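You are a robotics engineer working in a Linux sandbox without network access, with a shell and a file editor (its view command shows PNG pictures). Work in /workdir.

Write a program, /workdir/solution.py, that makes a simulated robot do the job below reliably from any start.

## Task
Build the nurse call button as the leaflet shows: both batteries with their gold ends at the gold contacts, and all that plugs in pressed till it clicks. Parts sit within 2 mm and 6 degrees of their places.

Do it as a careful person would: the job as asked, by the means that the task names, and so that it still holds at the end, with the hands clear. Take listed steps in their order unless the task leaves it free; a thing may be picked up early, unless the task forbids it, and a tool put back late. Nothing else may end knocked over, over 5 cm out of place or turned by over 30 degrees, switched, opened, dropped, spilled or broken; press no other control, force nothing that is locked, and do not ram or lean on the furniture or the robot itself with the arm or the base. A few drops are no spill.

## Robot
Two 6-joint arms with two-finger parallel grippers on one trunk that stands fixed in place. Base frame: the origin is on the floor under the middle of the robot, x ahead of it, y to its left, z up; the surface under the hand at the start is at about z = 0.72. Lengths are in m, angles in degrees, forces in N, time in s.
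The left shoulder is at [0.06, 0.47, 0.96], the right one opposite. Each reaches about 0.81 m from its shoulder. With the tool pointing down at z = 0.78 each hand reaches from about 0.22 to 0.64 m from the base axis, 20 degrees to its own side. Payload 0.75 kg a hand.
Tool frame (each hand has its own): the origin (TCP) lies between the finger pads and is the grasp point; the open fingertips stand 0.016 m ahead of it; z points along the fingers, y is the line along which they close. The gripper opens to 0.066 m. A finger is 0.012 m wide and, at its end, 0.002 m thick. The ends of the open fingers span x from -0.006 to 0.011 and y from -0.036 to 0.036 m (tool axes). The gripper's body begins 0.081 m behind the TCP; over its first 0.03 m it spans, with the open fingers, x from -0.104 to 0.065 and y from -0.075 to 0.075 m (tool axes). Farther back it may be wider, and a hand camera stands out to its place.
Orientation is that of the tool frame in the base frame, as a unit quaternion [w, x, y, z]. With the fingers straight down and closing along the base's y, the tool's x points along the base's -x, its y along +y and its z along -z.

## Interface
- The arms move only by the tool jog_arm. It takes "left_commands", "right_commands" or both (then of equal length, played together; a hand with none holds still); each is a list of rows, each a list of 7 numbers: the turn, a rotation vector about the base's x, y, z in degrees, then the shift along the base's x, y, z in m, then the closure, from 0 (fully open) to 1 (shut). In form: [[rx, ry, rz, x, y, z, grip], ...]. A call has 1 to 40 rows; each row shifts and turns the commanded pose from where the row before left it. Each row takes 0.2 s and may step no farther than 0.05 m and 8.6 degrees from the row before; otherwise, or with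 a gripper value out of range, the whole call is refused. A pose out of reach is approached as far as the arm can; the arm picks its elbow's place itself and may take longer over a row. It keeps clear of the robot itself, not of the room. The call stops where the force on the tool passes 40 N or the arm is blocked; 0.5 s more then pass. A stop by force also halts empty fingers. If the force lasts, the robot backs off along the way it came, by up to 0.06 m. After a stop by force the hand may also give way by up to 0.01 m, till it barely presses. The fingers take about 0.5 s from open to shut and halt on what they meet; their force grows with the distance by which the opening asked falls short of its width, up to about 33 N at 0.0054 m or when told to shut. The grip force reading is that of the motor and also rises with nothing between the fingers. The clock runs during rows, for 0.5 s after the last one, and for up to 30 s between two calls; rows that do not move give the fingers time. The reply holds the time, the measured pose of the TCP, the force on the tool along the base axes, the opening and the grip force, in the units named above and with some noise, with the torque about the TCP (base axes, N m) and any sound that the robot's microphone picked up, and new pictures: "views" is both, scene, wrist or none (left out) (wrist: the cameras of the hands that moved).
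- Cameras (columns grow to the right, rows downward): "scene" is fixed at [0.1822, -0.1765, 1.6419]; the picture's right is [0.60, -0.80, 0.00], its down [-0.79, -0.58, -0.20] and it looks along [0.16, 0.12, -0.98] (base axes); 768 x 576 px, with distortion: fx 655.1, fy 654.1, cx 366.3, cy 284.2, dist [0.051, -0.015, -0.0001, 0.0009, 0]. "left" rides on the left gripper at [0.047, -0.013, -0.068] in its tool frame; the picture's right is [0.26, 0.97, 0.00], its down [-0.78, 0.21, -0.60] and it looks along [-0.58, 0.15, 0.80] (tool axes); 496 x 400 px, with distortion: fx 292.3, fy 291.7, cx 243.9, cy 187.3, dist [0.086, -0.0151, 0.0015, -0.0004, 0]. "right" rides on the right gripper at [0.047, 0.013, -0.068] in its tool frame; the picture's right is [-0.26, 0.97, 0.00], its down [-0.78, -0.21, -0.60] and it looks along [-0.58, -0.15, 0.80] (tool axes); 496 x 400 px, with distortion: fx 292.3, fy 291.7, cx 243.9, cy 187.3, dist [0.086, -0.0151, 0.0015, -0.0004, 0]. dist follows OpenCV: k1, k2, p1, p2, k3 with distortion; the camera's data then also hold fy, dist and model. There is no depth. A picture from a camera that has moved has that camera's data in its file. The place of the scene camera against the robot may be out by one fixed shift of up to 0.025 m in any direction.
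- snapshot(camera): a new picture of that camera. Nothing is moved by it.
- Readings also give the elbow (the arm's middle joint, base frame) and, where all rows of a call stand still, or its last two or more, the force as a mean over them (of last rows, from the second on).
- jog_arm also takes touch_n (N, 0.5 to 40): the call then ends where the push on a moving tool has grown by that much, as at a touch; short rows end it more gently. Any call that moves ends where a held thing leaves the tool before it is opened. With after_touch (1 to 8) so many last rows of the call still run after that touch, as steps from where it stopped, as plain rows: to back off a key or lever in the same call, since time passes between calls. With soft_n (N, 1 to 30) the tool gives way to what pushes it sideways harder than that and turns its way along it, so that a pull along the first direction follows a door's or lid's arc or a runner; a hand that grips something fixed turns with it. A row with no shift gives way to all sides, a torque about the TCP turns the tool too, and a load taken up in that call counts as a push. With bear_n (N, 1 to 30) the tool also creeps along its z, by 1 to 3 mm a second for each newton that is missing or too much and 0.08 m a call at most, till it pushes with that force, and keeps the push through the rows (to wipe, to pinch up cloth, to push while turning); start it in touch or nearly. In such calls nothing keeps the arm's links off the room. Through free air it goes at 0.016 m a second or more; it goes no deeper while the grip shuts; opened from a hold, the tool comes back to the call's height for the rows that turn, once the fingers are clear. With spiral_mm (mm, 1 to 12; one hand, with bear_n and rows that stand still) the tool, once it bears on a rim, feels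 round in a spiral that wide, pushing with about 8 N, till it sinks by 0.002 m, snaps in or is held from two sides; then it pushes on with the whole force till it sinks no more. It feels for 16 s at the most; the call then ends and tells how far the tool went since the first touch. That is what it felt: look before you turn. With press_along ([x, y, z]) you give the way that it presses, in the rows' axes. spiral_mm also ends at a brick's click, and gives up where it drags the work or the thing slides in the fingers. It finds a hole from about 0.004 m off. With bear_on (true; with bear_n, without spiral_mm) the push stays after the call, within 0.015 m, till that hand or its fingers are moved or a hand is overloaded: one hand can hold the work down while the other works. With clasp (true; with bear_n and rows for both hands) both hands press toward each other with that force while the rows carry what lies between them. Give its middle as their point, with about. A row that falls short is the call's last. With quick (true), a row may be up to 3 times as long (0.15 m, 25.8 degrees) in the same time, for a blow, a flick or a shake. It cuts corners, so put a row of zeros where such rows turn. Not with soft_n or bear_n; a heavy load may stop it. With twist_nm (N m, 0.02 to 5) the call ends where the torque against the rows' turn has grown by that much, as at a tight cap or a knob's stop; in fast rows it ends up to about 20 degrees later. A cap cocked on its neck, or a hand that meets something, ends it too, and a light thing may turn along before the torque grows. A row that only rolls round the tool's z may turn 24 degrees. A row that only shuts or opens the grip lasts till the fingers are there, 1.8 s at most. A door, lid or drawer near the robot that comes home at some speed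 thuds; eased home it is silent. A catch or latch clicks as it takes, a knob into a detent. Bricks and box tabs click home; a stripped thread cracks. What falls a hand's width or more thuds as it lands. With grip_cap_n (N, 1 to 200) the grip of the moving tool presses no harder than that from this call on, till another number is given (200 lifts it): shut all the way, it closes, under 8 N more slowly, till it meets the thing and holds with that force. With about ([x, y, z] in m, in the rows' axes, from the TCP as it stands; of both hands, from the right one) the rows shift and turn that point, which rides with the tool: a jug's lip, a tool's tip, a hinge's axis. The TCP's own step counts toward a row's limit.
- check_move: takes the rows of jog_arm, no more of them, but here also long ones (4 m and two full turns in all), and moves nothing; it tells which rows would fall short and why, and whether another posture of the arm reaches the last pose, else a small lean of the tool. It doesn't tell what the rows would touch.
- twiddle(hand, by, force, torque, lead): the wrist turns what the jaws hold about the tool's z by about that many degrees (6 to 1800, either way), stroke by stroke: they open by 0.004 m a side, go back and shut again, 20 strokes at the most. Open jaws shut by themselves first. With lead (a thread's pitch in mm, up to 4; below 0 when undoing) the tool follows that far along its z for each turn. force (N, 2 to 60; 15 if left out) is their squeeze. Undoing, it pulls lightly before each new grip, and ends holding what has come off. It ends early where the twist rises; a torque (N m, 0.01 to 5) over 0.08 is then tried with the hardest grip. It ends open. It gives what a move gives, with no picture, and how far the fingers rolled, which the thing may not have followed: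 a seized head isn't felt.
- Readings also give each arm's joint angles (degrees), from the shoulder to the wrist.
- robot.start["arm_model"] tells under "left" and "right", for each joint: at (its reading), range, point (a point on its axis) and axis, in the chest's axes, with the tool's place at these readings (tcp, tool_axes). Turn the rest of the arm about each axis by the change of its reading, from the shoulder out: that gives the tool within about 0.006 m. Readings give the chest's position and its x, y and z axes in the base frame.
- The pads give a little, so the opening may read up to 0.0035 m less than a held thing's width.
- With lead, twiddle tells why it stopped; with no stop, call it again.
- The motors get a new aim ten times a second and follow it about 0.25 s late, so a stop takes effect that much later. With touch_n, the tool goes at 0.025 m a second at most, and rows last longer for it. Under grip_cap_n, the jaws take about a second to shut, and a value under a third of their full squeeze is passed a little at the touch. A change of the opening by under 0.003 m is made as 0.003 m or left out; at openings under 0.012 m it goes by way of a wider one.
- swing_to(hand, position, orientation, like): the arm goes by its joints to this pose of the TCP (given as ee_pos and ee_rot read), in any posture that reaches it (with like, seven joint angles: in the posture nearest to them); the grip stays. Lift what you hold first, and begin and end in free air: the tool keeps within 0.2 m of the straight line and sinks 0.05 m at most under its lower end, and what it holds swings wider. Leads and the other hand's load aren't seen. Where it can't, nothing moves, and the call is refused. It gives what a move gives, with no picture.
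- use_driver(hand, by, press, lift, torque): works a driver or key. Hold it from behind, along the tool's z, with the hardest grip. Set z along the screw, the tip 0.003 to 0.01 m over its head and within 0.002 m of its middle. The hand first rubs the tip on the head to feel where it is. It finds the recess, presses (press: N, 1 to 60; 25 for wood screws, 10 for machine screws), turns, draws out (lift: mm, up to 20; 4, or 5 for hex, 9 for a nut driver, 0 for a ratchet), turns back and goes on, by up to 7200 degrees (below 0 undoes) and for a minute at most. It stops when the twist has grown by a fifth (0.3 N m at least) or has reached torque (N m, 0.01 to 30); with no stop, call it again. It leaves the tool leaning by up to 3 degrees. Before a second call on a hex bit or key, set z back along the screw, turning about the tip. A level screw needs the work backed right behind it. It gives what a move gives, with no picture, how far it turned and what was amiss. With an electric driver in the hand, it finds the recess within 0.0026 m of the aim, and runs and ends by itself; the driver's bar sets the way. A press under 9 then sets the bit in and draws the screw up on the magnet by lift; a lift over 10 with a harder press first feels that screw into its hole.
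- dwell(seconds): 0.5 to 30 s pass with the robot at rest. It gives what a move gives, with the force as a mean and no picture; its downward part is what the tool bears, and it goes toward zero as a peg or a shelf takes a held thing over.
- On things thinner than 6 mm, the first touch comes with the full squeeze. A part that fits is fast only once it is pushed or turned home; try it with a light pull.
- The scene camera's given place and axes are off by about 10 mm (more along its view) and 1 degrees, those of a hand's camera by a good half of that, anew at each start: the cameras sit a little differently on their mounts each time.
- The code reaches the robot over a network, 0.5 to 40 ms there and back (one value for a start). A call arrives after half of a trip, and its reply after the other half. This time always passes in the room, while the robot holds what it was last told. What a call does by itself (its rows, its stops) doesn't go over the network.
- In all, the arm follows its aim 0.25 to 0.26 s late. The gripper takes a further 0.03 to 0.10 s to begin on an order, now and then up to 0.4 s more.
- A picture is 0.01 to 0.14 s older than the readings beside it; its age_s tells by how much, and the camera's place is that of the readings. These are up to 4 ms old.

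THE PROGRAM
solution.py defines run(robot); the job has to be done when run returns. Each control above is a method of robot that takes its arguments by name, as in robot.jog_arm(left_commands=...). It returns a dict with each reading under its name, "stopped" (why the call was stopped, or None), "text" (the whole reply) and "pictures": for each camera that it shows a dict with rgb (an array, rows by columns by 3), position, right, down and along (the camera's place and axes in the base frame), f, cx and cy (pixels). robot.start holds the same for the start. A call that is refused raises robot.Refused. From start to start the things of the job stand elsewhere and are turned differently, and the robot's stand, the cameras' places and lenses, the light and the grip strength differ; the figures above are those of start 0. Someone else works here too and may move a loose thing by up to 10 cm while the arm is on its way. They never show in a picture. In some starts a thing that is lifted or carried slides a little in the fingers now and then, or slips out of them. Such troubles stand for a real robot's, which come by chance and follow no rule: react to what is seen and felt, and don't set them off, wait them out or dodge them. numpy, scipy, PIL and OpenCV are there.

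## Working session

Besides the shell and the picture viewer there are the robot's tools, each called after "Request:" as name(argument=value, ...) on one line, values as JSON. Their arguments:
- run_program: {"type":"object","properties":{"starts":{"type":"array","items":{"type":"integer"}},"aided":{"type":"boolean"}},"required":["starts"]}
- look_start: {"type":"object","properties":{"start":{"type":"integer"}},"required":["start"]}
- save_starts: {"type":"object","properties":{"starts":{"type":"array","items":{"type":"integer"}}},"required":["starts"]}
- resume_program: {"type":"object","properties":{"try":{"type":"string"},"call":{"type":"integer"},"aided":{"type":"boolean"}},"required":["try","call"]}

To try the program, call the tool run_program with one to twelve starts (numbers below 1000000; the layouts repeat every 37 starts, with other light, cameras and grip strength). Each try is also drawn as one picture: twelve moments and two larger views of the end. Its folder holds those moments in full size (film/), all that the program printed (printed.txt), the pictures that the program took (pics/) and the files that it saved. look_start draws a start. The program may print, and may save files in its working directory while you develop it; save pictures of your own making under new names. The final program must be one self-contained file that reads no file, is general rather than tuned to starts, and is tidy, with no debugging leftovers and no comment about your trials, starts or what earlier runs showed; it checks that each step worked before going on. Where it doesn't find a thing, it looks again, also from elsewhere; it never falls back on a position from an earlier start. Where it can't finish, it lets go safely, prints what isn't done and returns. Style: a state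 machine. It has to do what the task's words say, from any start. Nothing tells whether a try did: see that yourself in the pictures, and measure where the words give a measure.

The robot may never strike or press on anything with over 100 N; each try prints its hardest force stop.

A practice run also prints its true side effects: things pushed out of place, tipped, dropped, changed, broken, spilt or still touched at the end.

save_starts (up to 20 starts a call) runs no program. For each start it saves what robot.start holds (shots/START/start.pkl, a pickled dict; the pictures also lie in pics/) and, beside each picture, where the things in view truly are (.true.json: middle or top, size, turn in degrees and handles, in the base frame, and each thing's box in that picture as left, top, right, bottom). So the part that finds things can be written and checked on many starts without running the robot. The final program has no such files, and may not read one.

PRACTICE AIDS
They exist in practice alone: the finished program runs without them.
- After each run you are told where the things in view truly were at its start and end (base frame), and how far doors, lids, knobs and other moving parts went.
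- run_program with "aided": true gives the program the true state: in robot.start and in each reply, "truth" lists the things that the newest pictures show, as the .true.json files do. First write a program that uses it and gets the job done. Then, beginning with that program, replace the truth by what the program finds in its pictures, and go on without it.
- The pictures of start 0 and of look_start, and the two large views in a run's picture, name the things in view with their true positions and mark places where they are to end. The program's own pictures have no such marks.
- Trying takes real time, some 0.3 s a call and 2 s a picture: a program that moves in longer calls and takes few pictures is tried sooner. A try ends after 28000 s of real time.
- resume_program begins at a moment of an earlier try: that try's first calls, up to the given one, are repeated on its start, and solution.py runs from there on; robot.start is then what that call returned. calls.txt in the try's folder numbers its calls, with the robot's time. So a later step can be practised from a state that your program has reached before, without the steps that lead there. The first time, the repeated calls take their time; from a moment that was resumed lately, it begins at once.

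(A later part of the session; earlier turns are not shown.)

```bash
cd /workdir && cat src/j_plan.py src/g_parts.py
```

```text
# ---------------------------------------------------------------- choosing poses and ways

BODY_POINTS, BODY_CORNERS = skin(HAND_BODY, 14 * MM), np.insert(skin(HAND_BODY[:3], 1), 3, 1, 1)
BOUND_POINTS, BOUND_CORNERS = skin(HAND_BOUNDS, 20 * MM), skin(HAND_BOUNDS, 1)
LOOK_TURNS = np.array([pose(turn=rot_z(yaw * DEG) @ rot_y(pitch * DEG) @ rot_x(roll * DEG) @ DOWN)
                       for yaw in range(0, 360, 15) for pitch in range(-50, 51, 10) for roll in range(-24, 25, 12)])
HEADROOM = 0.038


@functools.lru_cache(maxsize=64)
def hand_points(opening_mm):
    """Points on the hand, and the room that each needs beyond itself."""
    fingers = finger_solids(opening_mm * MM)
    points = np.vstack([skin(fingers[::2], 3 * MM), skin(fingers[1::2], 10 * MM), BODY_POINTS])
    return points, 0.4 * MM + 0.05 * norm((points - FINGERTIP) * (1, 0.5, 1))


def on_platform(points, berth):
    return ((points[..., 0] < PLATFORM_FRONT + berth) & (points[..., 2] < PLATFORM_TOP + berth)).any(-1)


def barred(arm, q):
    """Whether these joint readings would bring the hand too near the robot's own platform."""
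    return on_platform(apply(arm_pose(arm.shoulder, q + sag(q)), BOUND_POINTS), arm.berth)


def lean(tools):
    return np.pi - tilt(tools)


def strain(arm, tools):
    """What it costs the arm to hold these tool poses; infinite where it can't."""
    costs, fine = np.full(tools.shape[:-2], np.inf), lean(tools) < 60 * DEG
    fine[fine] = (tools[fine][:, 2] @ BODY_CORNERS.T).min(1) > TABLE_HEIGHT + 0.012
    tools = tools[fine]
    q = arm.solve(tools)
    room = np.minimum(q - JOINT_LOW, JOINT_HIGH - q) / DEG
    cost = (np.clip(1 - room / (10, 6, 10, 50, 15, 15), 0, 1) ** 2 * (1, 4, 2, 2, 1, 1)).sum(1)
    slant = np.arccos(np.clip(-tools[:, 2, :3] @ arm.belief.value[arm.mount][:3, 2], -1, 1))
    cost += (lean(tools) / (35 * DEG)) ** 2 + (np.maximum(slant - 40 * DEG, 0) / (15 * DEG)) ** 2
    cost += (np.maximum(60 * DEG - q[:, 2], 0) / (14 * DEG)) ** 2 + 0.3 * (q[:, 5] / np.pi) ** 2
    corners = BOUND_CORNERS @ tools[:, :3, :3].swapaxes(1, 2) + tools[:, None, :3, 3]
    costs[fine] = np.where((room > 0).all(1) & ~on_platform(corners, -15 * MM), cost, np.inf)
    return costs


def clearance(bodies, tool, opening, lifts=(0, 0.008, 0.02, 0.04)):
    """The room to spare for the hand at this pose and on its way down to it."""
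    points, margin = hand_points(round(opening / MM))
    points = apply(tool, points)
    return (distances(bodies, np.vstack([points + UP * lift for lift in lifts])) - np.tile(margin, len(lifts))).min()


def cheapest(costs, extra, most, limit=np.inf):
    """The index with the least cost plus `extra(index)`, which is dear to reckon, and that sum."""
    best, least = None, limit
    for index in np.argsort(costs)[:most]:
        if costs[index] >= least:
            break
        total = costs[index] + extra(index)
        if total < least:
            best, least = index, total
    return best, least if best is not None else np.inf


def best_pose(arm, tools, opening, bodies, costs=0, most=24):
    """Which of these tool poses suits the arm best and leaves the hand room, and its cost."""
    def crowding(index):
        room = -np.inf if barred(arm, arm.solve(tools[index])) else clearance(bodies, tools[index], opening) / MM
        return np.inf if room < -1 else 3 * max(1 - room / 5, 0) ** 2 + 8 * max(-room, 0)

    return cheapest(strain(arm, tools) + costs, crowding, most)


def gaping(grip, slack):
    return min(grip.width + 2 * slack, WIDEST)


def aslant(part, tools):
    """What it costs to push a part home with these tool poses."""
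    return (lean(tools) / (17 * DEG)) ** 2 * part.clicks


def free_spots(scene, part):
    """Places on the work board, well apart, where the part can be set down clear of everything else."""
    ground = Ground(scene, part)
    free = (np.abs(ground.height) < MM) & (FIELD_GRID[..., 1] < 0.06)
    room = cv2.distanceTransform(free.astype(np.uint8), cv2.DIST_L2, 5) * CELL - 0.8 * part.radius
    grid = apply(ground.frame, FIELD_GRID)
    score = np.where(room > 8 * MM, np.minimum(room, 0.03) - 0.05 * norm(grid - scene.seat(part)[:3, 3]), -np.inf)
    spots = []
    while score.max() > -np.inf and len(spots) < 14:
        spots.append(grid.reshape(-1, 3)[score.argmax()])
        score[norm(grid - spots[-1]) < 0.055] = -np.inf
    return spots


def rests(scene, part):
    """Poses in which the part may be set down, upright or on its way there, and what each costs."""
    angles = [angle for angle in (0, 90, 180) if angle * DEG < 45 * DEG + tilt(scene.pose(part)) * part.topples]
    ways = [pose(-R @ part.centre - UP * ((part.points - part.centre) @ R[2]).min(), R)
            for _, choices in tilted_turns(angles, part.alike) for R in choices]
    places = np.array([pose(spot) @ way for spot in free_spots(scene, part) for way in ways]).reshape(-1, 4, 4)
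    return places, 2.0 * (tilt(places) > DEG)


def leeway(rot, fees):
    """Turns of the tool about its fingertips, none and by these angles either way, with what each costs."""
    fees = {0: 0} | fees | {-angle: fee for angle, fee in fees.items()}
    return np.array([pose(FINGERTIP, rot(angle * DEG)) @ pose(-FINGERTIP) for angle in fees]), np.array([*fees.values()])


class Reach:
    """What it costs each hold, an arm with a grip, to have a part at each of some places. Whether the hand has room
    there is dear to reckon: it counts as `untried` till it is checked."""

    def __init__(self, part, bodies, holds, places, slack, play=leeway(rot_x, {}), fee=None, untried=0):
        self.part, self.bodies, self.holds, self.places, self.slack = part, bodies, holds, places, slack
        self.play, self.fee, self.choice = play, fee or (lambda tools: 0), {}
        self.cost = np.zeros((len(holds), len(places))) + untried
        for row, (arm, grip) in zip(self.cost, holds):
            tools, fees = self.options(grip, places)
            row += (strain(arm, tools) + fees).min((1, 2))

    def options(self, grip, places):
        tools = places[:, None, None] @ ((self.part.alike @ grip.tool)[:, None] @ self.play[0])
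        return tools, self.play[1] + self.fee(tools) + np.zeros(tools.shape[:3])

    def check(self, hold, place):
        """Puts the true cost in; returns whether that was there already."""
        if (hold, place) in self.choice:
            return True
        arm, grip = self.holds[hold]
        tools, fees = self.options(grip, self.places[[place]])
        index, self.cost[hold, place] = best_pose(arm, tools.reshape(-1, 4, 4), gaping(grip, self.slack), self.bodies, fees.ravel(), 12)
        spin, play = divmod(index or 0, len(self.play[0]))
        self.choice[hold, place] = self.part.alike[spin], self.play[0][play]
        return False


class Plan:
    """The cheapest way to bring a part to its place. A hand takes it as it lies, or has it already as `held`; as
    often as need be it is set down at a rest and taken anew, for a `detour` each time. Going straight to the place
    costs `doubt`, and `luck` shuffles the choice after a setback."""

    def __init__(self, scene, part, luck, detour, doubt, held=None):
        self.holds = holds = [(arm, grip) for arm in scene.rig.arms for grip in part.grips] + ([held] if held else [])
        reach = functools.partial(Reach, part, scene.obstacles(part), holds)
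        self.fees, self.detour, self.doubt = [grip.cost for _, grip in holds] + luck(len(holds)), detour, doubt
        rolls = {angle: (angle / 3.8) ** 2 for angle in part.rolls if not part.clicked}
        spins = luck((len(part.alike), 1))
        self.first = reach(scene.pose(part)[None], 3.5 * MM, leeway(rot_x, rolls), lambda tools: spins)
        if held:
            self.first.cost[:], self.first.cost[-1], self.first.choice[len(holds) - 1, 0] = np.inf, -self.fees[-1], None
        tips = [rot(sign * angle * DEG) for angle in (4, 8) for sign in (-1, 1) for rot in (rot_x, rot_y)] * (len(rolls) * part.topples > 0)
        seats = scene.seat(part) @ np.array([pose(turn=R) for R in [np.eye(3)] + tips])
        self.last = reach(seats, 1.5 * MM, fee=lambda tools: aslant(part, tools))
        self.tipped = (tilt(inv(scene.seat(part)) @ seats) / (3 * DEG)) ** 2
        self.cost, self.steps = self.search(0)
        if self.cost > detour + 3 and not part.clicked:
            places, self.resting = rests(scene, part)
            drops = {12: 1, 24: 3.5} if part.topples and tilt(scene.pose(part)) > 10 * DEG else {}
            if len(places):
                self.leave = reach(pose(3 * MM * UP) @ places, 1.5 * MM, leeway(rot_y, drops), untried=0.5)
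                self.take = reach(places, 3.5 * MM, untried=1)
                self.take.cost[len(holds) - bool(held):] = np.inf
                self.cost, self.steps = min((self.cost, self.steps), self.search(3), key=lambda plan: plan[0])

    def search(self, relays):
        """The cost and steps of the best way with so many rests at most, checked step by step till all hold."""
        for _ in range(1500):
            ends, onward = [self.last.cost + self.tipped], []
            for _ in range(relays):
                onward.append(self.take.cost + (self.fees + ends[-1].min(1))[:, None])
                ends.append(self.leave.cost + onward[-1].min(0) + self.resting + self.detour)
            totals = self.first.cost[:, 0] + self.fees + [end.min(1) for end in ends]
            totals[0] += self.doubt
            count, hold = np.unravel_index(totals.argmin(), totals.shape)
            if totals[count, hold] == np.inf:
                break
            steps = [(self.first, hold, 0)]
            for k in range(count, 0, -1):
                rest = ends[k][hold].argmin()
                steps.append((self.leave, hold, rest))
                hold = onward[k - 1][:, rest].argmin()
                steps.append((self.take, hold, rest))
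            steps.append((self.last, hold, ends[0][hold].argmin()))
            if all([table.check(hold, place) for table, hold, place in steps]):
                return totals.min(), steps
        return np.inf, None

    def step(self, index):
        """A step's arm and grip, the pose that the part has there, and how the tool is turned from the grip."""
        table, hold, place = self.steps[index]
        spin, play = table.choice[hold, place]
        return *self.holds[hold], table.places[place] @ spin, play


def let_down(scene, arm, part, opening):
    """Where the held part comes to be if the upright hand puts it on a free spot, however it holds the part."""
    hold = scene.belief.value[part]
    upright = pose(UP * max(apply(hold, part.points)[:, 2].max(), FINGERTIP[2] + 2 * MM), DOWN)
    tools = np.array([pose(spot) @ spin @ upright for spot in free_spots(scene, part) for spin in turns(12)]).reshape(-1, 4, 4)
    index, _ = best_pose(arm, tools, opening, scene.obstacles(part), most=200)
    if index is None:
        raise Trouble(f"there is no place to set the {part.name} down")
    return tools[index] @ hold


def vantage(scene, arms, spot, distance, direction=UP):
    """An arm and a pose for its tool from which its camera sees the spot, from about that distance and direction."""
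    bodies, floor, options, costs = scene.obstacles(), scene.pose(scene.mat)[2, 3], [], []
    for arm in arms:
        mount = scene.belief.value[arm.mount]
        for aim, stretch in itertools.product((-0.25, 0), (1, 1.2, 1.5)):
            ray = mount[:3, :3] @ unit(np.array([0, aim, 1]))
            tools = LOOK_TURNS.copy()
            tools[:, :3, 3] = spot - tools[:, :3, :3] @ (mount[:3, 3] + ray * distance * stretch)
            askew = norm(tools[:, :3, :3] @ ray + unit(direction)) / 0.3
            cost = 0.4 * strain(arm, tools) + askew ** 2 + 4 * (stretch - 1) + 0.5 * norm(arm.solve(tools) - arm.joints)
            costs.append(np.where(tools[:, 2, 3] > floor + HEADROOM + 0.016, cost, np.inf))
            options += [(arm, tool) for tool in tools]

    def hindrance(index):
        arm, tool = options[index]
        eye, points = apply(tool, scene.belief.value[arm.mount][:3, 3]), apply(tool, hand_points(round(WIDEST / MM))[0])
        if barred(arm, arm.solve(tool)) or points[:, 2].min() < floor + HEADROOM or distances(bodies, points).min() < 0.016:
            return np.inf
        return 6 * (cast(bodies, eye, unit(spot - eye)[None])[0][0] < norm(spot - eye) - 0.025)

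    index, _ = cheapest(np.concatenate(costs), hindrance, 1500)
    if index is None:
        raise Trouble("no hand can look there")
    return options[index]


def parking(arm):
    return pose(arm.shoulder + (0.2, 0, -0.01), DOWN)


def between(a, b):
    """Joint readings from a to b that keep the wrist on a straight line and turn the hand evenly."""
    ends = [pose(apply(arm_pose(0, q), -HAND * UP) + HAND * UP) for q in (a, b)]
    count = int(max(norm(gap(*ends)) / 0.025, *np.abs(b - a) / (np.array([3.5, 3.5, 3.5, 6, 6, 7]) * DEG))) + 2
    path, straight = np.linspace(a, b, count), arm_joints(0, np.linspace(*ends, count))
    path[:, 4] = np.clip(path[:, 4] + (path - straight)[:, 1:3].sum(1), JOINT_LOW[4] - JOINT_SPARE[4], JOINT_HIGH[4] + JOINT_SPARE[4])
    path[:, :3] = straight[:, :3]
    return path


def route(scene, arm, goal):
    """Joint readings that take the tool to `goal`: up, across at a height that clears everything, and down."""
    here, floor = arm.tool(), scene.pose(scene.mat)[2, 3]
    points = hand_points(round(arm.opening / MM))[0][::2]
    if arm.held:
        points = np.vstack([points, apply(scene.belief.value[arm.held], arm.held.points)])
    bodies = scene.obstacles(arm.held, *[part for part in scene.parts if part.seated and part.host is arm.held])
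    lows = [apply(T, points)[:, 2].min() for T in (here, goal)]
    for height in max(floor + HEADROOM + 4 * MM, min(lows)) + np.array([0, 0.015, 0.03, 0.05, 0.08, 0.12, 0.16, 0.2]):
        ends = [raised(T, max(height - low, 0)) for T, low in zip((here, goal), lows)]
        across = between(*[arm.reach(T) for T in ends])
        swept = np.vstack([apply(arm.tool(q), points) for q in across])
        room = min(0.012, *(distances(bodies, apply(T, points)).min() - MM for T in ends))
        if (swept[:, 2].min() > floor + HEADROOM - 2 * MM and distances(bodies, swept).min() > max(room, 4 * MM)
                and not any(barred(arm, q) for q in across[1:-1])):
            down = [arm.reach(nudge(ends[1], gap(goal, ends[1]) * k / 4)) for k in range(5) if lows[1] < height]
            return arm.line(ends[0], 0.015) + list(across) + down
    raise Trouble(f"there is no free way for the {arm.side} arm")


def go(scene, arm, goal):
    if not arm.anchored:
        clear = max(scene.pose(scene.mat)[2, 3] + 0.09 - arm.tool()[2, 3], 0)
        arm.rise(clear)
        arm.anchor(raised(arm.tool(), 0.01))
    arm.follow(route(scene, arm, goal))


def park(scene, arm):
    if norm(gap(parking(arm), arm.tool())[:3]) > 0.04:
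        go(scene, arm, parking(arm))


def travel(scene, arm, goal):
    """Takes one arm's tool to `goal`, with the other arm out of the way."""
    for other in scene.rig.arms:
        if other is not arm:
            park(scene, other)
    go(scene, arm, goal)


# ---------------------------------------------------------------- the parts, their places and how to hold them

class Grip:
    """A way to hold a part: the tool's pose in the part's frame, its fingertips `depth` beyond `point` (mm)."""

    def __init__(self, width, point, turn, depth, cost):
        self.tool = pose(np.array(point) * MM - turn @ (FINGERTIP - UP * depth * MM), turn)
        self.width, self.cost = width * MM, cost


def grips(width, point, yaws=(0,), lean=171, depth=0.0, cost=0.0, least=0):
    """Grips that close across the part's side, leaning from `least` to `lean` degrees from its axis."""
    return [Grip(width, point, rot_z(yaw * DEG) @ rot_y(pitch * DEG) @ DOWN, max(depth, 2 * abs(np.sin(pitch * DEG))), cost)
            for yaw in yaws for pitch in range(-lean, lean + 1, 9) if abs(pitch) >= least]


def side_grips(width, height, yaws=(0,), depth=0.0):
    """Grips about the middle of an upright part's side, and higher ones for a leaning hand that is short of room."""
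    return grips(width, (0, 0, height), yaws, depth=depth) + grips(width, (0, 0, height + 2), yaws, 54, cost=3, least=18)


def end_grips(height, yaws=(0,)):
    """Grips that close on the part's top and foot."""
    return [Grip(height, (0, 0, height / 2), rot_z(yaw * DEG) @ rot_x(roll * DEG) @ DOWN, 2, 1.5)
            for yaw in yaws for roll in (-90, 90)]


def turns(count, rot=rot_z):
    return np.array([pose(turn=rot(2 * np.pi * k / count)) for k in range(count)])


def tilted_turns(angles, alike):
    """For each angle, the turns that tilt a part by it and that differ by more than the part's `alike` turns."""
    known = np.zeros((0, 9))
    for angle in angles:
        fresh = []
        for R in (spin @ rot(angle * DEG) for rot in (rot_x, rot_y) for spin in turns(24)[:, :3, :3]):
            if not len(known) or (known @ R.ravel()).max() < 1 + 2 * np.cos(8 * DEG):
                fresh.append(R)
                known = np.vstack([known, (R @ alike[..., :3, :3]).reshape(-1, 9)])
        yield angle, fresh


class Thing:
    """Something on the table. A part also has its place in a host, the turns that leave it the same, its grips,
    how far above its place it first meets the host (mm), whether it clicks in, whether it may topple, and by how
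    many degrees the jaws may stand askew to its flat sides when they take it."""

    def __init__(self, name, solids, host=None, place=(0, 0, 0), alike=turns(1), holds=(), entry=0, clicks=True,
                 topples=True, rolls=()):
        self.name, self.solids, self.host, self.alike, self.grips = name, solids, host, alike, holds
        self.place, self.entry, self.clicks, self.topples = pose(np.array(place) * MM), entry * MM, clicks, topples
        self.rolls = rolls
        self.points = skin(solids, 4 * MM) if holds else skin(solids[:1], 40 * MM)
        self.centre = (self.points.min(0) + self.points.max(0)) / 2
        self.radius = norm(self.points - self.centre).max()
        self.paints = sorted({solid.paint for solid in solids[:2] if solid.style in (PLAIN, SHINY)} - {PAINT["hole"]})
        self.shiny = solids[0].style == SHINY
        self.known, self.flat, self.sure, self.holder, self.seated = False, True, False, None, False
        self.clicked, self.ruled_out = False, []


def job_things():
    """The work board, the leaflet, the back, and the parts in the leaflet's order."""
    top = BOARD_TOP
    mat = Thing("work board", MAT)
    back = Thing("back", BACK, mat)
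    board_grips = [grip for x in (-24, -12, 0, 12, 24) for grip in grips(36, (x, 0, 1), (0, 180), 45, 3, (x / 25) ** 2)]
    board_grips += grips(7, (-11, 0, 5), range(0, 360, 15), lean=45, depth=1, cost=2)
    board_grips += grips(6, (17, 0, 5), range(0, 360, 90), 45, 1, 2.5)
    board_grips += grips(12, (40.5, -5, 5), (0, 180), 45, 1, 4)
    board = Thing("circuit board", BOARD, back, (-29, 0, 10), turns(1), board_grips, 6, clicks=False, topples=False, rolls=(4,))
    cover_grips = [grip for x in range(-54, 55, 18) for grip in grips(58, (x, 0, 19), (0, 180), 45, 2, (x / 25) ** 2)]
    cover = Thing("cover", COVER, back, (0, 0, PLATE), turns(1), cover_grips, 16, topples=False, rolls=(5, 9))
    battery_grips = grips(14, (0, 0, 0), (0, 180), 72, 2) + grips(50, (0, 0, 0), (90, 270), 0, 3, 2)
    battery_grips += [grip for x in (-12, 0, 12) for grip in grips(14, (x, 0, 2), (0, 180), 54, cost=3 + abs(x) / 6, least=27)]
    return [
        mat, Thing("leaflet", LEAFLET, mat), back, board,
        Thing("buzzer", BUZZER, board, (-11, 0, top), turns(24), side_grips(16, 6) + end_grips(12), 6),
        Thing("lamp", LAMP, board, (-35, 0, top), turns(24), side_grips(13, 5) + end_grips(14), 6),
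        Thing("radio", RADIO, board, (40.5, -5, top), turns(2),
              side_grips(20, 6) + side_grips(12, 6, (90,)) + end_grips(12, range(0, 180, 15)), 6, rolls=(5, 9)),
        Thing("switch", SWITCH, board, (17, 0, top), turns(4),
              side_grips(14, 5.5) + end_grips(14, range(0, 90, 15)), 6, rolls=(5, 9)),
        *[Thing("battery", BATTERY, back, (53, y, 16), turns(36, rot_x), battery_grips, 11.5, topples=False)
          for y in (12.5, -12.5)],
        cover,
        Thing("lens", LENS, cover, (-64.3, 0, COVER_TOP - 5), turns(24), side_grips(18, 10, depth=0.5) + end_grips(17), 5),
        Thing("key", KEY, cover, (-12, 0, COVER_TOP - 5), turns(24), side_grips(36, 11, depth=0.5) + end_grips(17), 5)]
```

```bash
cd /workdir && cat src/h_scene.py src/i_find.py devlog.py
```

```text
# ---------------------------------------------------------------- keeping track of the scene

class Scene:
    """Where the things are. A loose thing's pose is kept in the base frame, a held one's in its hand's, and one
    that is fast in its host goes with the host."""

    def __init__(self, rig):
        self.rig, self.belief = rig, rig.belief
        self.things = job_things()
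        self.mat, self.leaflet, self.back, *self.parts = self.things
        self.leaflet.place = pose(LEAFLET_PLACE)

    def fast(self, thing):
        return thing is self.leaflet or thing.seated and thing.clicks

    def pose(self, thing):
        if self.fast(thing):
            return self.seat(thing)
        return thing.holder.tool() @ self.belief.value[thing] if thing.holder else self.belief.value[thing]

    def keys(self, thing):
        return self.keys(thing.host) if self.fast(thing) else [thing] + (thing.holder.keys[:-1] if thing.holder else [])

    def seat(self, part):
        return self.pose(part.host) @ part.place

    def centre(self, thing):
        return apply(self.pose(thing), thing.centre)

    def loose(self):
        return [part for part in self.parts if not part.seated and not part.holder]

    def bodies(self, *without):
        return [(t.solids, self.pose(t)) for t in self.things if t.known and t not in without] + [(PLATFORM, pose())]

    def obstacles(self, *without):
        return self.bodies(self.leaflet, *without) + [(KEEP_OUT, self.pose(self.leaflet))]

    def begin(self, mat):
        self.belief.define(self.mat, lambda: mat, [], spread((16, 16, 3), (0.1, 0.1, 1.5)))
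        self.mat.known = self.leaflet.known = True
        self.put(self.back, mat, spread((0.7, 0.7, 0.1), (0.1, 0.1, 0.5)))

    def put(self, thing, T, noise, on=None):
        """Takes the thing to lie at T, as surely as `noise` says against the thing `on` which it rests."""
        on = on or self.mat
        local = inv(self.pose(on)) @ T
        self.let_go(thing)
        self.belief.define(thing, lambda: self.pose(on) @ local, self.keys(on), noise)
        thing.known = True

    def take(self, arm, part, grip):
        """The part is now between the fingers, which have centred it and turned it to face them."""
        self.belief.define(part, lambda: inv(arm.tool()) @ self.pose(part), arm.keys[:-1] + [part], 0)
        tips = grip.tool @ pose(FINGERTIP)
        held = self.belief.value[part] @ tips
        self.belief.value[part] = nudge(held, gap(pose(FINGERTIP), held) * (0, 1, 0, 1, 0, 1)) @ inv(tips)
        part.holder, arm.held = arm, part
        self.slide(part, 1)

    def slide(self, part, amount):
        """Allows for the held part having slid or turned between the fingers, by about `amount` millimetres."""
        H = self.belief.value[part]
        lever = np.eye(6)
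        lever[:3, 3:] = np.cross(np.eye(3), H[:3, 3] - FINGERTIP).T
        self.belief.loosen(part, lever @ spread((0.8, 0.25, 1), (0.3, 0.7, 0.4)) @ lever.T * amount ** 2)

    def let_go(self, part):
        if part.holder:
            self.belief.define(part, lambda: self.pose(part), self.keys(part), 0)
            part.holder.held = part.holder = None

    def jostle(self):
        """Allows for the work having shifted under a push."""
        for thing in (self.mat, self.back, self.parts[0]):
            if thing.known and not thing.holder:
                self.belief.loosen(thing, spread((0.8, 0.8, 0.03), (0.02, 0.02, 0.25)))

    def view(self, arm, picture=None):
        view = View(picture or self.rig.call("snapshot", camera=arm.side)["pictures"][arm.side])
        view.arm, view.camera = arm, arm.camera()
        view.fingers = finger_solids(arm.gap)
        if arm.calibrations < 3 and arm.opening == WIDEST:
            arm.calibrations += self.calibrate(view)
        view.hide([(view.fingers, arm.tool())])
        return view

    def look(self, arm, tries=3):
        """A new picture, tied to the work board, the back and the circuit board on it."""
        view = self.view(arm)
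        marks = [self.mat, self.back] + [part for part in self.parts if part.seated and not part.topples and part.radius > 0.04]
        view.tied = [self.track(view, thing, tries).good for thing in marks]
        view.local = inv(self.pose(self.mat)) @ view.camera
        return view

    def survey(self, arm, tries=4):
        """The same, made ready for finding parts by their colours."""
        view = self.look(arm, tries)
        arm.purple = view.read_colours(self.bodies(), arm.purple)
        return view

    def measure(self, view, solids, others, locate, keys, tries, least=0.5, floor=0.15):
        """Fits solids to the picture, whose pose `locate` gives from the keys, and learns from it if they are there."""
        arm = view.arm
        camera = view.camera = arm.camera()
        frame, H = self.belief.linearise(lambda: camera @ inv(arm.camera()) @ locate(), {*arm.keys, *keys})
        doubt = H @ self.belief.cov @ H.T + spread(floor, 0.15)
        prior = np.linalg.inv(doubt)
        points = apply(frame @ solids[0].frame, CUBE * solids[0].half)
        draws = np.random.default_rng(0).multivariate_normal(np.zeros(6), doubt, max(tries, 8))
        blur = np.median([norm(view.project(apply(nudge(frame, d) @ inv(frame), points)) - view.project(points))
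                          for d in draws])
        reaches = [reach for reach in (24, 14, 8) if reach < 4 * blur + 1] + [5, 3, 2]
        best = Fit(frame)
        for k in range(tries):
            result = fit(view, solids, others, frame, prior, reaches, start=nudge(frame, 1.5 * draws[k] * (k > 0)))
            best = max(best, result, key=lambda option: option.merit)
            if k >= blur - 4 and (best.support > 0.8 or not best.expected):
                break
        step = gap(best.frame, frame)
        best.surprise = np.sqrt(step @ prior @ step)
        plain = best.support > 0.75 and best.found > 50
        best.good = best.support >= least and best.found >= 10 and (best.surprise < 6 or plain)
        if best.good:
            if best.surprise > 4:
                self.belief.doubt(H, step, prior)
            pull = best.information @ step + (prior @ step if best.surprise <= 4 else 0)
            self.belief.update(H, best.information, pull, spread(floor, 0.15))
            view.camera = arm.camera()
        return best

    def track(self, view, thing, tries=6):
        solids, own, floor = (MAT + BACK[:1], self.back, 0.8) if thing is self.mat else (thing.solids, thing, 0.15)
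        others = self.bodies(thing, own) + [(view.fingers, view.arm.tool())]
        return self.measure(view, solids, others, lambda: self.pose(thing), self.keys(thing), tries, floor=floor)

    def calibrate(self, view):
        """Finds how the camera sits on its hand from the outlines of the open fingers."""
        arm = view.arm
        backdrop = [([box("table", 0, 0, (300, 310), 3000, 3000)], arm.camera())]
        return self.measure(view, view.fingers, backdrop, arm.tool, [], tries=40, least=0.75).good


# ---------------------------------------------------------------- finding things

FIELD, CELL = np.array([[-360, -216], [360, 124]]) * MM, 2 * MM
FIELD_GRID = np.stack(np.meshgrid(*[np.arange(low, high, CELL) for low, high in FIELD.T], [0.0]), -1)[:, :, 0]
ALONG_LEAFLET = np.arange(-0.29, 0.29, CELL)
LIKELY, FOUND, CERTAIN = 0.5, 0.85, 1.5
SPINS_OF_RADIO = pose(RADIO[0].frame[:3, 3]) @ turns(4, rot_y) @ pose(-RADIO[0].frame[:3, 3])


def find_work_board(view):
    """The work board's frame from a picture of the whole table, as the place where a rectangle of its size is
    most purple against its surroundings; None if its edges are not there."""
    height, cell = TABLE_HEIGHT + MAT_THICKNESS * MM, 5 * MM
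    purple = np.clip(tints(view.rgb)[..., 1:].sum(2), -0.2, 0.6)
    grid = np.stack([*np.meshgrid(*[np.arange(-0.7, 0.7, cell)] * 2), np.zeros((280, 280))], -1)
    inner = np.rint(2 * MAT[0].half[:2] / cell).astype(int)
    best, middle = -np.inf, None
    for yaw in np.arange(-180, 0, 2.5) * DEG:
        frame = pose((0.4, 0, height), rot_z(yaw))
        flat = view.sample(view.project(apply(frame, grid)), purple)
        score = 2 * cv2.boxFilter(flat, -1, tuple(inner), normalize=False) - cv2.boxFilter(flat, -1, tuple(inner + 16), normalize=False)
        score -= np.median(flat) * (2 * inner.prod() - (inner + 16).prod())
        if score.max() > best:
            best, middle = score.max(), frame @ pose(grid.reshape(-1, 3)[score.argmax()])
    frame = middle @ pose(-MAT[0].frame[:3, 3] * (1, 1, 0))
    result = fit(view, MAT, [], frame, np.linalg.inv(spread(15, (1, 1, 3))), (14, 8, 5, 3))
    level = pose((*result.frame[:2, 3], height), rot_z(np.arctan2(result.frame[1, 0], result.frame[0, 0])))
    return level if result.support > 0.4 else None


def leaflet_votes(scene, view):
    """How much the picture speaks for paper rather than table at each place along the leaflet's foot."""
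    sheet = scene.pose(scene.mat) @ pose(LEAFLET_PLACE) @ LEAFLET[0].frame
    points = apply(sheet, np.stack(np.meshgrid(ALONG_LEAFLET, 0, np.arange(-0.14, -0.09, 0.005)), -1)[0])
    seen = view.sees(points.reshape(-1, 3), []).reshape(points.shape[:2])
    return ((view.sample(view.project(points), view.unlike[PAINT["table"]]) - 0.5) * seen).mean(1)


def place_leaflet(scene, votes):
    shifts = np.arange(-0.06, 0.06, CELL)
    fits = (np.abs(ALONG_LEAFLET - shifts[:, None]) < LEAFLET[0].half[0]) @ votes - np.abs(shifts)
    scene.leaflet.place = pose(LEAFLET_PLACE + (shifts[fits.argmax()], 0, 0))


class Ground:
    """How high the known things stand above the work board's top, over the field where parts may lie."""

    def __init__(self, scene, *without):
        self.frame = scene.pose(scene.mat)
        eye = apply(self.frame, 100 * UP)
        ways = apply(self.frame, FIELD_GRID).reshape(-1, 3) - eye
        depth = cast(scene.bodies(scene.leaflet, *without)[:-1], eye, unit(ways))[0]
        self.height = np.maximum(norm(ways) - depth, -MAT_THICKNESS * MM).reshape(FIELD_GRID.shape[:2])

    def under(self, points):
        cells = np.rint((apply(inv(self.frame), points)[:, :2] - FIELD[0]) / CELL).astype(int)
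        column, row = np.clip(cells, 0, np.array(self.height.shape[::-1]) - 1).T
        return self.height[row, column] + self.frame[2, 3]

    def rest(self, part, centre, turn):
        """How high the middle of a part that is so turned comes to lie, and whether the ground is level there."""
        offsets = (part.points - part.centre) @ turn.T
        inner, outer = self.under(centre + offsets * 0.6), self.under(centre + offsets + 4 * MM * unit(offsets))
        return (inner - offsets[:, 2]).max(), np.ptp(outer) < 2 * MM


def attitudes(part):
    """The different ways in which a part may lie: its turns, how unusual they are, and whether it lies on a face."""
    ways = {0: 0, 12: 0.3}
    if part.topples:
        ways = {0: 0, 90: 0.15, 28: 0.25, 62: 0.3} | ({} if part.shiny else {180: 0.15, 118: 0.3, 152: 0.3})
    alike = SPINS_OF_RADIO @ part.alike[:, None] if part.shiny else part.alike
    return [(choices, ways[angle], angle % 90 == 0) for angle, choices in tilted_turns(ways, alike)]


class Patch:
    """The piece of a picture round a spot: how much each pixel speaks for each paint, and the ray through the
    middle of those that speak for the part."""

    def __init__(self, scene, view, part, spot):
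        view.camera = scene.pose(scene.mat) @ view.local
        self.view, self.part, self.eye = view, part, view.camera[:3, 3]
        self.others = scene.bodies(part) + [(view.fingers, view.camera @ inv(scene.belief.value[view.arm.mount]))]
        far, self.aim = norm(spot - self.eye), unit(spot - self.eye)
        steps = np.linspace(-1, 1, 44) * (1.3 * part.radius + 12 * MM) / far
        side = unit(np.cross(self.aim, view.camera[:3, 1]))
        self.rays = unit(self.aim + steps[:, None, None] * side + steps[:, None] * np.cross(self.aim, side)).reshape(-1, 3)
        pixels = view.project(self.eye + self.rays)
        depth, behind, _ = cast(self.others, self.eye, self.rays)
        self.free = view.shows(pixels, 0) & (depth > far - part.radius - 10 * MM)
        self.gain = np.maximum(view.evidence(pixels, behind), -0.3 if part.shiny else -1) * self.free
        likely = np.maximum(self.gain[part.paints].max(0) - 0.15, 0)
        for margin in (10, 8, 6, 4, 3, 3):
            weight = likely * (norm(self.rays - self.aim) < (part.radius + margin * MM) / far)
            self.aim = unit(weight @ self.rays + 1e-6 * self.aim)
        self.mass, self.ring = weight.sum(), 2 * np.pi * part.radius * view.focal[0] / far / 3

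    def compare(self, T):
        """How well the part at T fills the pixels that speak for it, and the ray that its middle should be on."""
        paint = cast([(self.part.solids, T)], self.eye, self.rays)[1]
        covered = np.flatnonzero((paint >= 0) & self.free)
        own = covered[np.isin(paint[covered], self.part.paints)]
        middle = unit(apply(T, self.part.centre) - self.eye)
        if len(own) < 8:
            return 0, middle
        fill = 2 * self.gain[paint[covered], covered].sum() / (len(covered) + self.mass + 10)
        return fill, unit(middle + self.aim - unit(self.rays[own].sum(0)))


def crossing(eyes, rays, height, weight):
    """The point nearest to these lines of sight, drawn toward the given height."""
    across = np.eye(3) - rays[:, :, None] * rays[:, None]
    return np.linalg.solve(across.sum(0) + weight * np.outer(UP, UP), np.einsum("nij,nj->i", across, eyes) + weight * height * UP)


class Guess:
    """One way in which a part may lie at a spot, and how well that explains the pictures."""

    def __init__(self, patches, ground, spot, turn, oddness, flat):
        self.patches, self.oddness, self.flat, part = patches, oddness, flat, patches[0].part
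        eyes, rays = np.array([(patch.eye, patch.aim) for patch in patches]).swapaxes(0, 1)
        for _ in range(3):
            height, level = ground.rest(part, spot, turn)
            self.sure = level and flat
            spot = crossing(eyes, rays, height, 9 if self.sure else 0.05)
            self.pose = pose(spot - turn @ part.centre, turn)
            fills, rays = map(np.array, zip(*[patch.compare(self.pose) for patch in patches]))
        self.merit = fills.mean()

    def noise(self, shift, yaw):
        lean = (0.7 if self.sure else 3) if self.flat else 10
        return spread((shift, shift, 0.5 if self.sure else 3), (lean, lean, yaw))

    def refine(self):
        """Fits the outline to one picture after the other, and rates the guess by edges and colours together."""
        part = self.patches[0].part
        prior, scores, self.poses = np.linalg.inv(self.noise(3 + part.radius / MM / 8, 10)), [], []
        for patch in self.patches:
            result = fit(patch.view, part.solids, patch.others, self.pose, prior, (8, 5, 3, 3))
            self.pose, prior = result.frame, np.linalg.inv(np.linalg.inv(prior + result.information) + spread(0.9, 0.4))
            scores.append(result.agreement / max(patch.ring, 10) + patch.compare(self.pose)[0])
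            self.poses.append(self.pose)
        self.merit = np.mean(scores) - self.oddness / len(scores)
        return self

    def face_socket(self):
        """The radio's four long faces have the same outline: turns it so that its foot is the face that shows a
        dark socket, or else the lowest one that no picture shows to be blank."""
        signs = [[socket_sign(patch.view, T @ spin) for patch, T in zip(self.patches, self.poses)] for spin in SPINS_OF_RADIO]
        self.pose = self.pose @ SPINS_OF_RADIO[np.argmax(np.sum(signs, 1) + 0.2 * (self.pose @ SPINS_OF_RADIO)[:, 2, 2])]
        self.signs = signs


def socket_sign(view, T):
    """From -1 to 1, how much a picture speaks for a socket in the foot of a radio at T: by a dark dip both along
    and across that face."""
    facing = -unit(view.camera[:3, 3] - T[:3, 3]) @ T[:3, 2]
    x, y = np.meshgrid(np.arange(-4.5, 4.6, 0.5), np.arange(-8.5, 8.6, 0.5))
    pixels = view.project(apply(T, np.stack([x, y, 0 * x], -1) * MM))
    if facing < 0.3 or not view.shows(pixels).all():
        return 0
    level = np.log(view.sample(pixels).mean(2) + 8)
    dips = [min(line[:4].max(), line[-4:].max()) - line[3:-3].min() for line in (level[8:-8].mean(0), level[:, 6:-6].mean(1))]
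    return np.clip(min(dips) / 0.15 - 1, -1, 1) * min(facing / 0.6, 1)


def identify(scene, part, views, spot):
    """The best guess at how the part lies near the spot, or None if its colours are not there."""
    patches = [patch for patch in (Patch(scene, view, part, spot) for view in views) if patch.mass > 8]
    if not patches:
        return None
    ground, chosen = Ground(scene, part, *[other for other in scene.loose() if other.topples]), []
    for choices, *kind in attitudes(part):
        guesses = sorted((Guess(patches, ground, spot, turn, *kind) for turn in choices), key=lambda guess: -guess.merit)
        chosen += [guess.refine() for guess in guesses[:len(patches) + 1]]
    best = max((guess.refine() for guess in sorted(chosen, key=lambda guess: guess.merit)[-4:]), key=lambda guess: guess.merit)
    if part.shiny:
        best.face_socket()
    best.chosen = chosen
    return best


def locate(scene, part, views, spot, least):
    """Looks for the part near the spot, and takes it to lie there if the pictures bear that out."""
    guess = identify(scene, part, views, spot)
    if guess is None or guess.merit < least:
        return False
    scene.put(part, guess.pose, guess.noise(2, 4))
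    part.flat, part.sure = guess.flat, guess.sure and guess.merit > FOUND
    return True


def sightings(scene, view, part, unexplained):
    """The spots where the picture shows the part's colours although nothing known has them there."""
    grid = apply(scene.pose(scene.mat), FIELD_GRID + UP * part.centre[2])
    pixels = view.project(grid)
    flat = view.sample((pixels - 0.5) / 2, unexplained[part.paints].max(0).clip(0, 1)) * view.shows(pixels, 0)
    score = cv2.GaussianBlur(flat * ((grid - view.camera[:3, 3]) @ view.camera[:3, 2] > 0), (0, 0), part.radius / CELL / 2)
    spots = []
    while score.max() > 0.12 and len(spots) < 3:
        spot = grid.reshape(-1, 3)[score.argmax()]
        score[norm(grid - spot) < 2 * part.radius + 5 * MM] = 0
        if all(norm(spot - wrong) > 0.012 for wrong in part.ruled_out):
            spots.append(spot)
    return spots


def review(scene, view, settled=None, sought=None):
    """Brings the loose parts up to date with a picture: those that should show in it, and those that do so anew.
    The `settled` part is left as it is; for the `sought` one a faint likeness will do."""
    view.hide([(view.fingers, view.arm.tool()), (LEAFLET, scene.pose(scene.leaflet))])
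    parts = sorted((part for part in scene.loose() if part is not settled), key=lambda part: (part.shiny, -part.radius))
    for part in [part for part in parts if part.known]:
        centre = scene.centre(part)
        if view.sees(centre + 0.6 * part.radius * np.c_[CUBE[::2, :2], np.zeros(4)], scene.bodies(part)).all():
            part.known = locate(scene, part, [view], centre, LIKELY)
            if part.known:
                parts.remove(part)
    unexplained = None
    for part in sorted(parts, key=lambda part: part.known):
        if unexplained is None:
            pixels, _, behind = view.render(scene.bodies())
            unexplained = view.evidence(pixels, behind)
        least = CERTAIN if part.known else LIKELY if part is sought else FOUND
        if any(locate(scene, part, [view], spot, least) for spot in sightings(scene, view, part, unexplained)):
            unexplained = None


# ======== development only
import pickle,time,traceback,copy
np.set_printoptions(precision=1,suppress=True,linewidth=200)
LOG=open('log.txt','w'); SHOTS=[]; IDS=[]; STATE={'calls':0,'clock':0,'truth':{},'t0':time.time(),'setbacks':[]}
NAMES={'circuit board':'circuit board','round buzzer':'buzzer','signal lamp':'lamp','radio module':'radio','push switch':'switch','battery cell':'battery','call unit cover':'cover','lamp lens':'lens','round call key':'key','call unit back':'back','call button leaflet':'leaflet'}
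def log(*a): builtins.print("%4.0f"%STATE["clock"],*a,file=LOG,flush=True)
import builtins
def print(*a):
    log('PRINT',*a)
    if not a[0].startswith('Setback'): builtins.print(*a)
    else: STATE['setbacks'].append(a[0])
def g6(A,B):
    g=gap(A,B); return f'{g[:3]/MM} {g[3:]/DEG}'
_call=Rig.call
def call(self,control,**k):
    r=_call(self,control,**k); STATE['calls']+=1; STATE['clock']=r.get('clock',STATE['clock']); STATE['reply']=r
    if r.get('stopped') or r.get('heard') or 'out of reach' in r.get('text',''): log('   #%d'%STATE['calls'],r.get('stopped'),r.get('heard'),[l[:200] for l in r['text'].split('\n') if 'out of reach' in l])
    T=r.get('truth') or []
    for n in {t['name'] for t in T}: STATE['truth'][NAMES.get(n,n)]=[{k:v for k,v in t.items() if k!='box'} for t in T if t['name']==n]
    return r
Rig.call=call
def vs_truth(sc,part,T=None):
    tr=STATE['truth']; T=sc.pose(part) if T is None else T; c=apply(inv(sc.pose(sc.back)),apply(T,part.centre)); M=inv(sc.pose(sc.back))@T
    s='U%s tilt %.0f yaw %.0f'%(c/MM,tilt(M)/DEG,np.arctan2(M[1,0],M[0,0])/DEG)
    if part.name in tr and 'back' in tr:
        b=tr['back'][0]; U=pose((*b['centre'][:2],.729),rot_z(b['yaw']*DEG)); t=min(tr[part.name],key=lambda t:norm(apply(inv(U),t['centre'])-c))
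        s+=' | err %s tilt %s yaw %.0f'%((c-apply(inv(U),t['centre']))/MM,t['tilt'],(t['yaw']-b['yaw']+180)%360-180)
    return s
def snap(sc): return dict(poses={i:sc.pose(t) for i,t in enumerate(sc.things) if t.known},seated=[i for i,t in enumerate(sc.things) if t.seated])
_view=Scene.view
def view(self,arm,picture=None):
    v=_view(self,arm,picture); v.n=len(SHOTS); SHOTS.append(dict(call=STATE['calls'] if picture is None else 0,side=arm.side,gap=arm.gap,joints=arm.joints,camera=v.camera,tool=arm.tool(),fits=[],purple=arm.purple,truth=dict(STATE['truth']),**snap(self))); return v
Scene.view=view
_cal=Scene.calibrate
def cal(self,view):
    g=_cal(self,view); log('   fingers',view.arm.side,g); return g
Scene.calibrate=cal
_track=Scene.track
def track(self,view,thing,*a,**k):
    T=self.pose(thing); f=_track(self,view,thing,*a,**k); s=SHOTS[view.n]
    s.update(camera=view.camera,tool=view.arm.tool(),**snap(self)); s['fits'].append((self.things.index(thing),f.good,f.support))
    if f.expected: log('   v%d %s'%(view.n,thing.name),'ok' if f.good else 'BAD','%d/%d s%.1f'%(f.found,f.expected,f.surprise),g6(f.frame,T))
    return f
Scene.track=track
_identify=identify
def identify(scene,part,views,spot):
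    t=time.process_time(); g=_identify(scene,part,views,spot)
    IDS.append(dict(part=scene.things.index(part),views=[(v.n,v.local) for v in views],spot=spot,truth=dict(STATE['truth']),merit=g and g.merit,pose=g and g.pose,**snap(scene)))
    log('    id%d'%(len(IDS)-1),part.name,[v.n for v in views],'none' if g is None else 'merit %.2f odd %.2f sure %d %s'%(g.merit,g.oddness,g.sure,vs_truth(scene,part,g.pose)),'%.1fs'%(time.process_time()-t)); return g
_settle=Arm.settle
def settle(self,T,*a,**k):
    e0=apply(T,FINGERTIP)-apply(self.tool(),FINGERTIP); c=STATE['calls']; m=_settle(self,T,*a,**k); log('   settle',e0/MM,'->',m/MM,gap(T,self.tool())[3:]/DEG,STATE['calls']-c); return m
Arm.settle=settle
_press=Arm.press
def press(self,T,forces,done):
    it=iter(forces)
    def d(h):
        log('     push',next(it,None),g6(self.tool()@pose(FINGERTIP),T@pose(FINGERTIP)),'F',np.array(STATE['reply'][self.side+'_force']),'gap %.1f'%(self.gap/MM)); return h and done(h)
    h=_press(self,T,forces,d); d([]); return h
Arm.press=press
_carry=Carry.__init__
def carry(self,scene,part,targets,*a):
    t=time.process_time(); _carry(self,scene,part,targets,*a); g=self.grip
    log('   carry',len(targets),'cost %.1f'%self.cost,self.arm and (self.arm.side,'w%.0f'%(g.width/MM),'z in part',g.tool[:3,2],'lean at pick %.0f'%(lean(scene.pose(part)@self.spin@g.tool)/DEG)),'%.1fs'%(time.process_time()-t))
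Carry.__init__=carry
def wrap(name):
    f=getattr(Job,name)
    def g(self):
        p=self.part; log('==' if name in('next_part','finish') else '-',name,p and p.name,self.arm.side,'#%d'%STATE['calls'],'cpu %.0f'%time.process_time(),vs_truth(self.scene,p) if p and p.known and name in('decide','deliver') else '',np.array(self.offset())/(MM,MM,DEG,DEG) if name=='decide' else '',g6(self.scene.belief.value[p]@self.grip.tool@pose(FINGERTIP),pose(FINGERTIP)) if p and p.holder else ''); return f(self)
    setattr(Job,name,g)
for n in 'get_ready find_board survey next_part search examine decide plan pick deliver set_down approach straighten inspect insert press check recover finish'.split(): wrap(n)
def dump():
    pickle.dump((SHOTS,IDS),open('shots.pkl','wb')); m='calls %d pics %d real %.0f cpu %.0f setbacks %d'%(STATE['calls'],len(SHOTS),time.time()-STATE['t0'],time.process_time(),len(STATE['setbacks'])); log(m); builtins.print(m)
def run(robot):
    try: Job(robot).run()
    except Exception: log(traceback.format_exc()); builtins.print('CRASH',traceback.format_exc()[-300:])
    dump()
```

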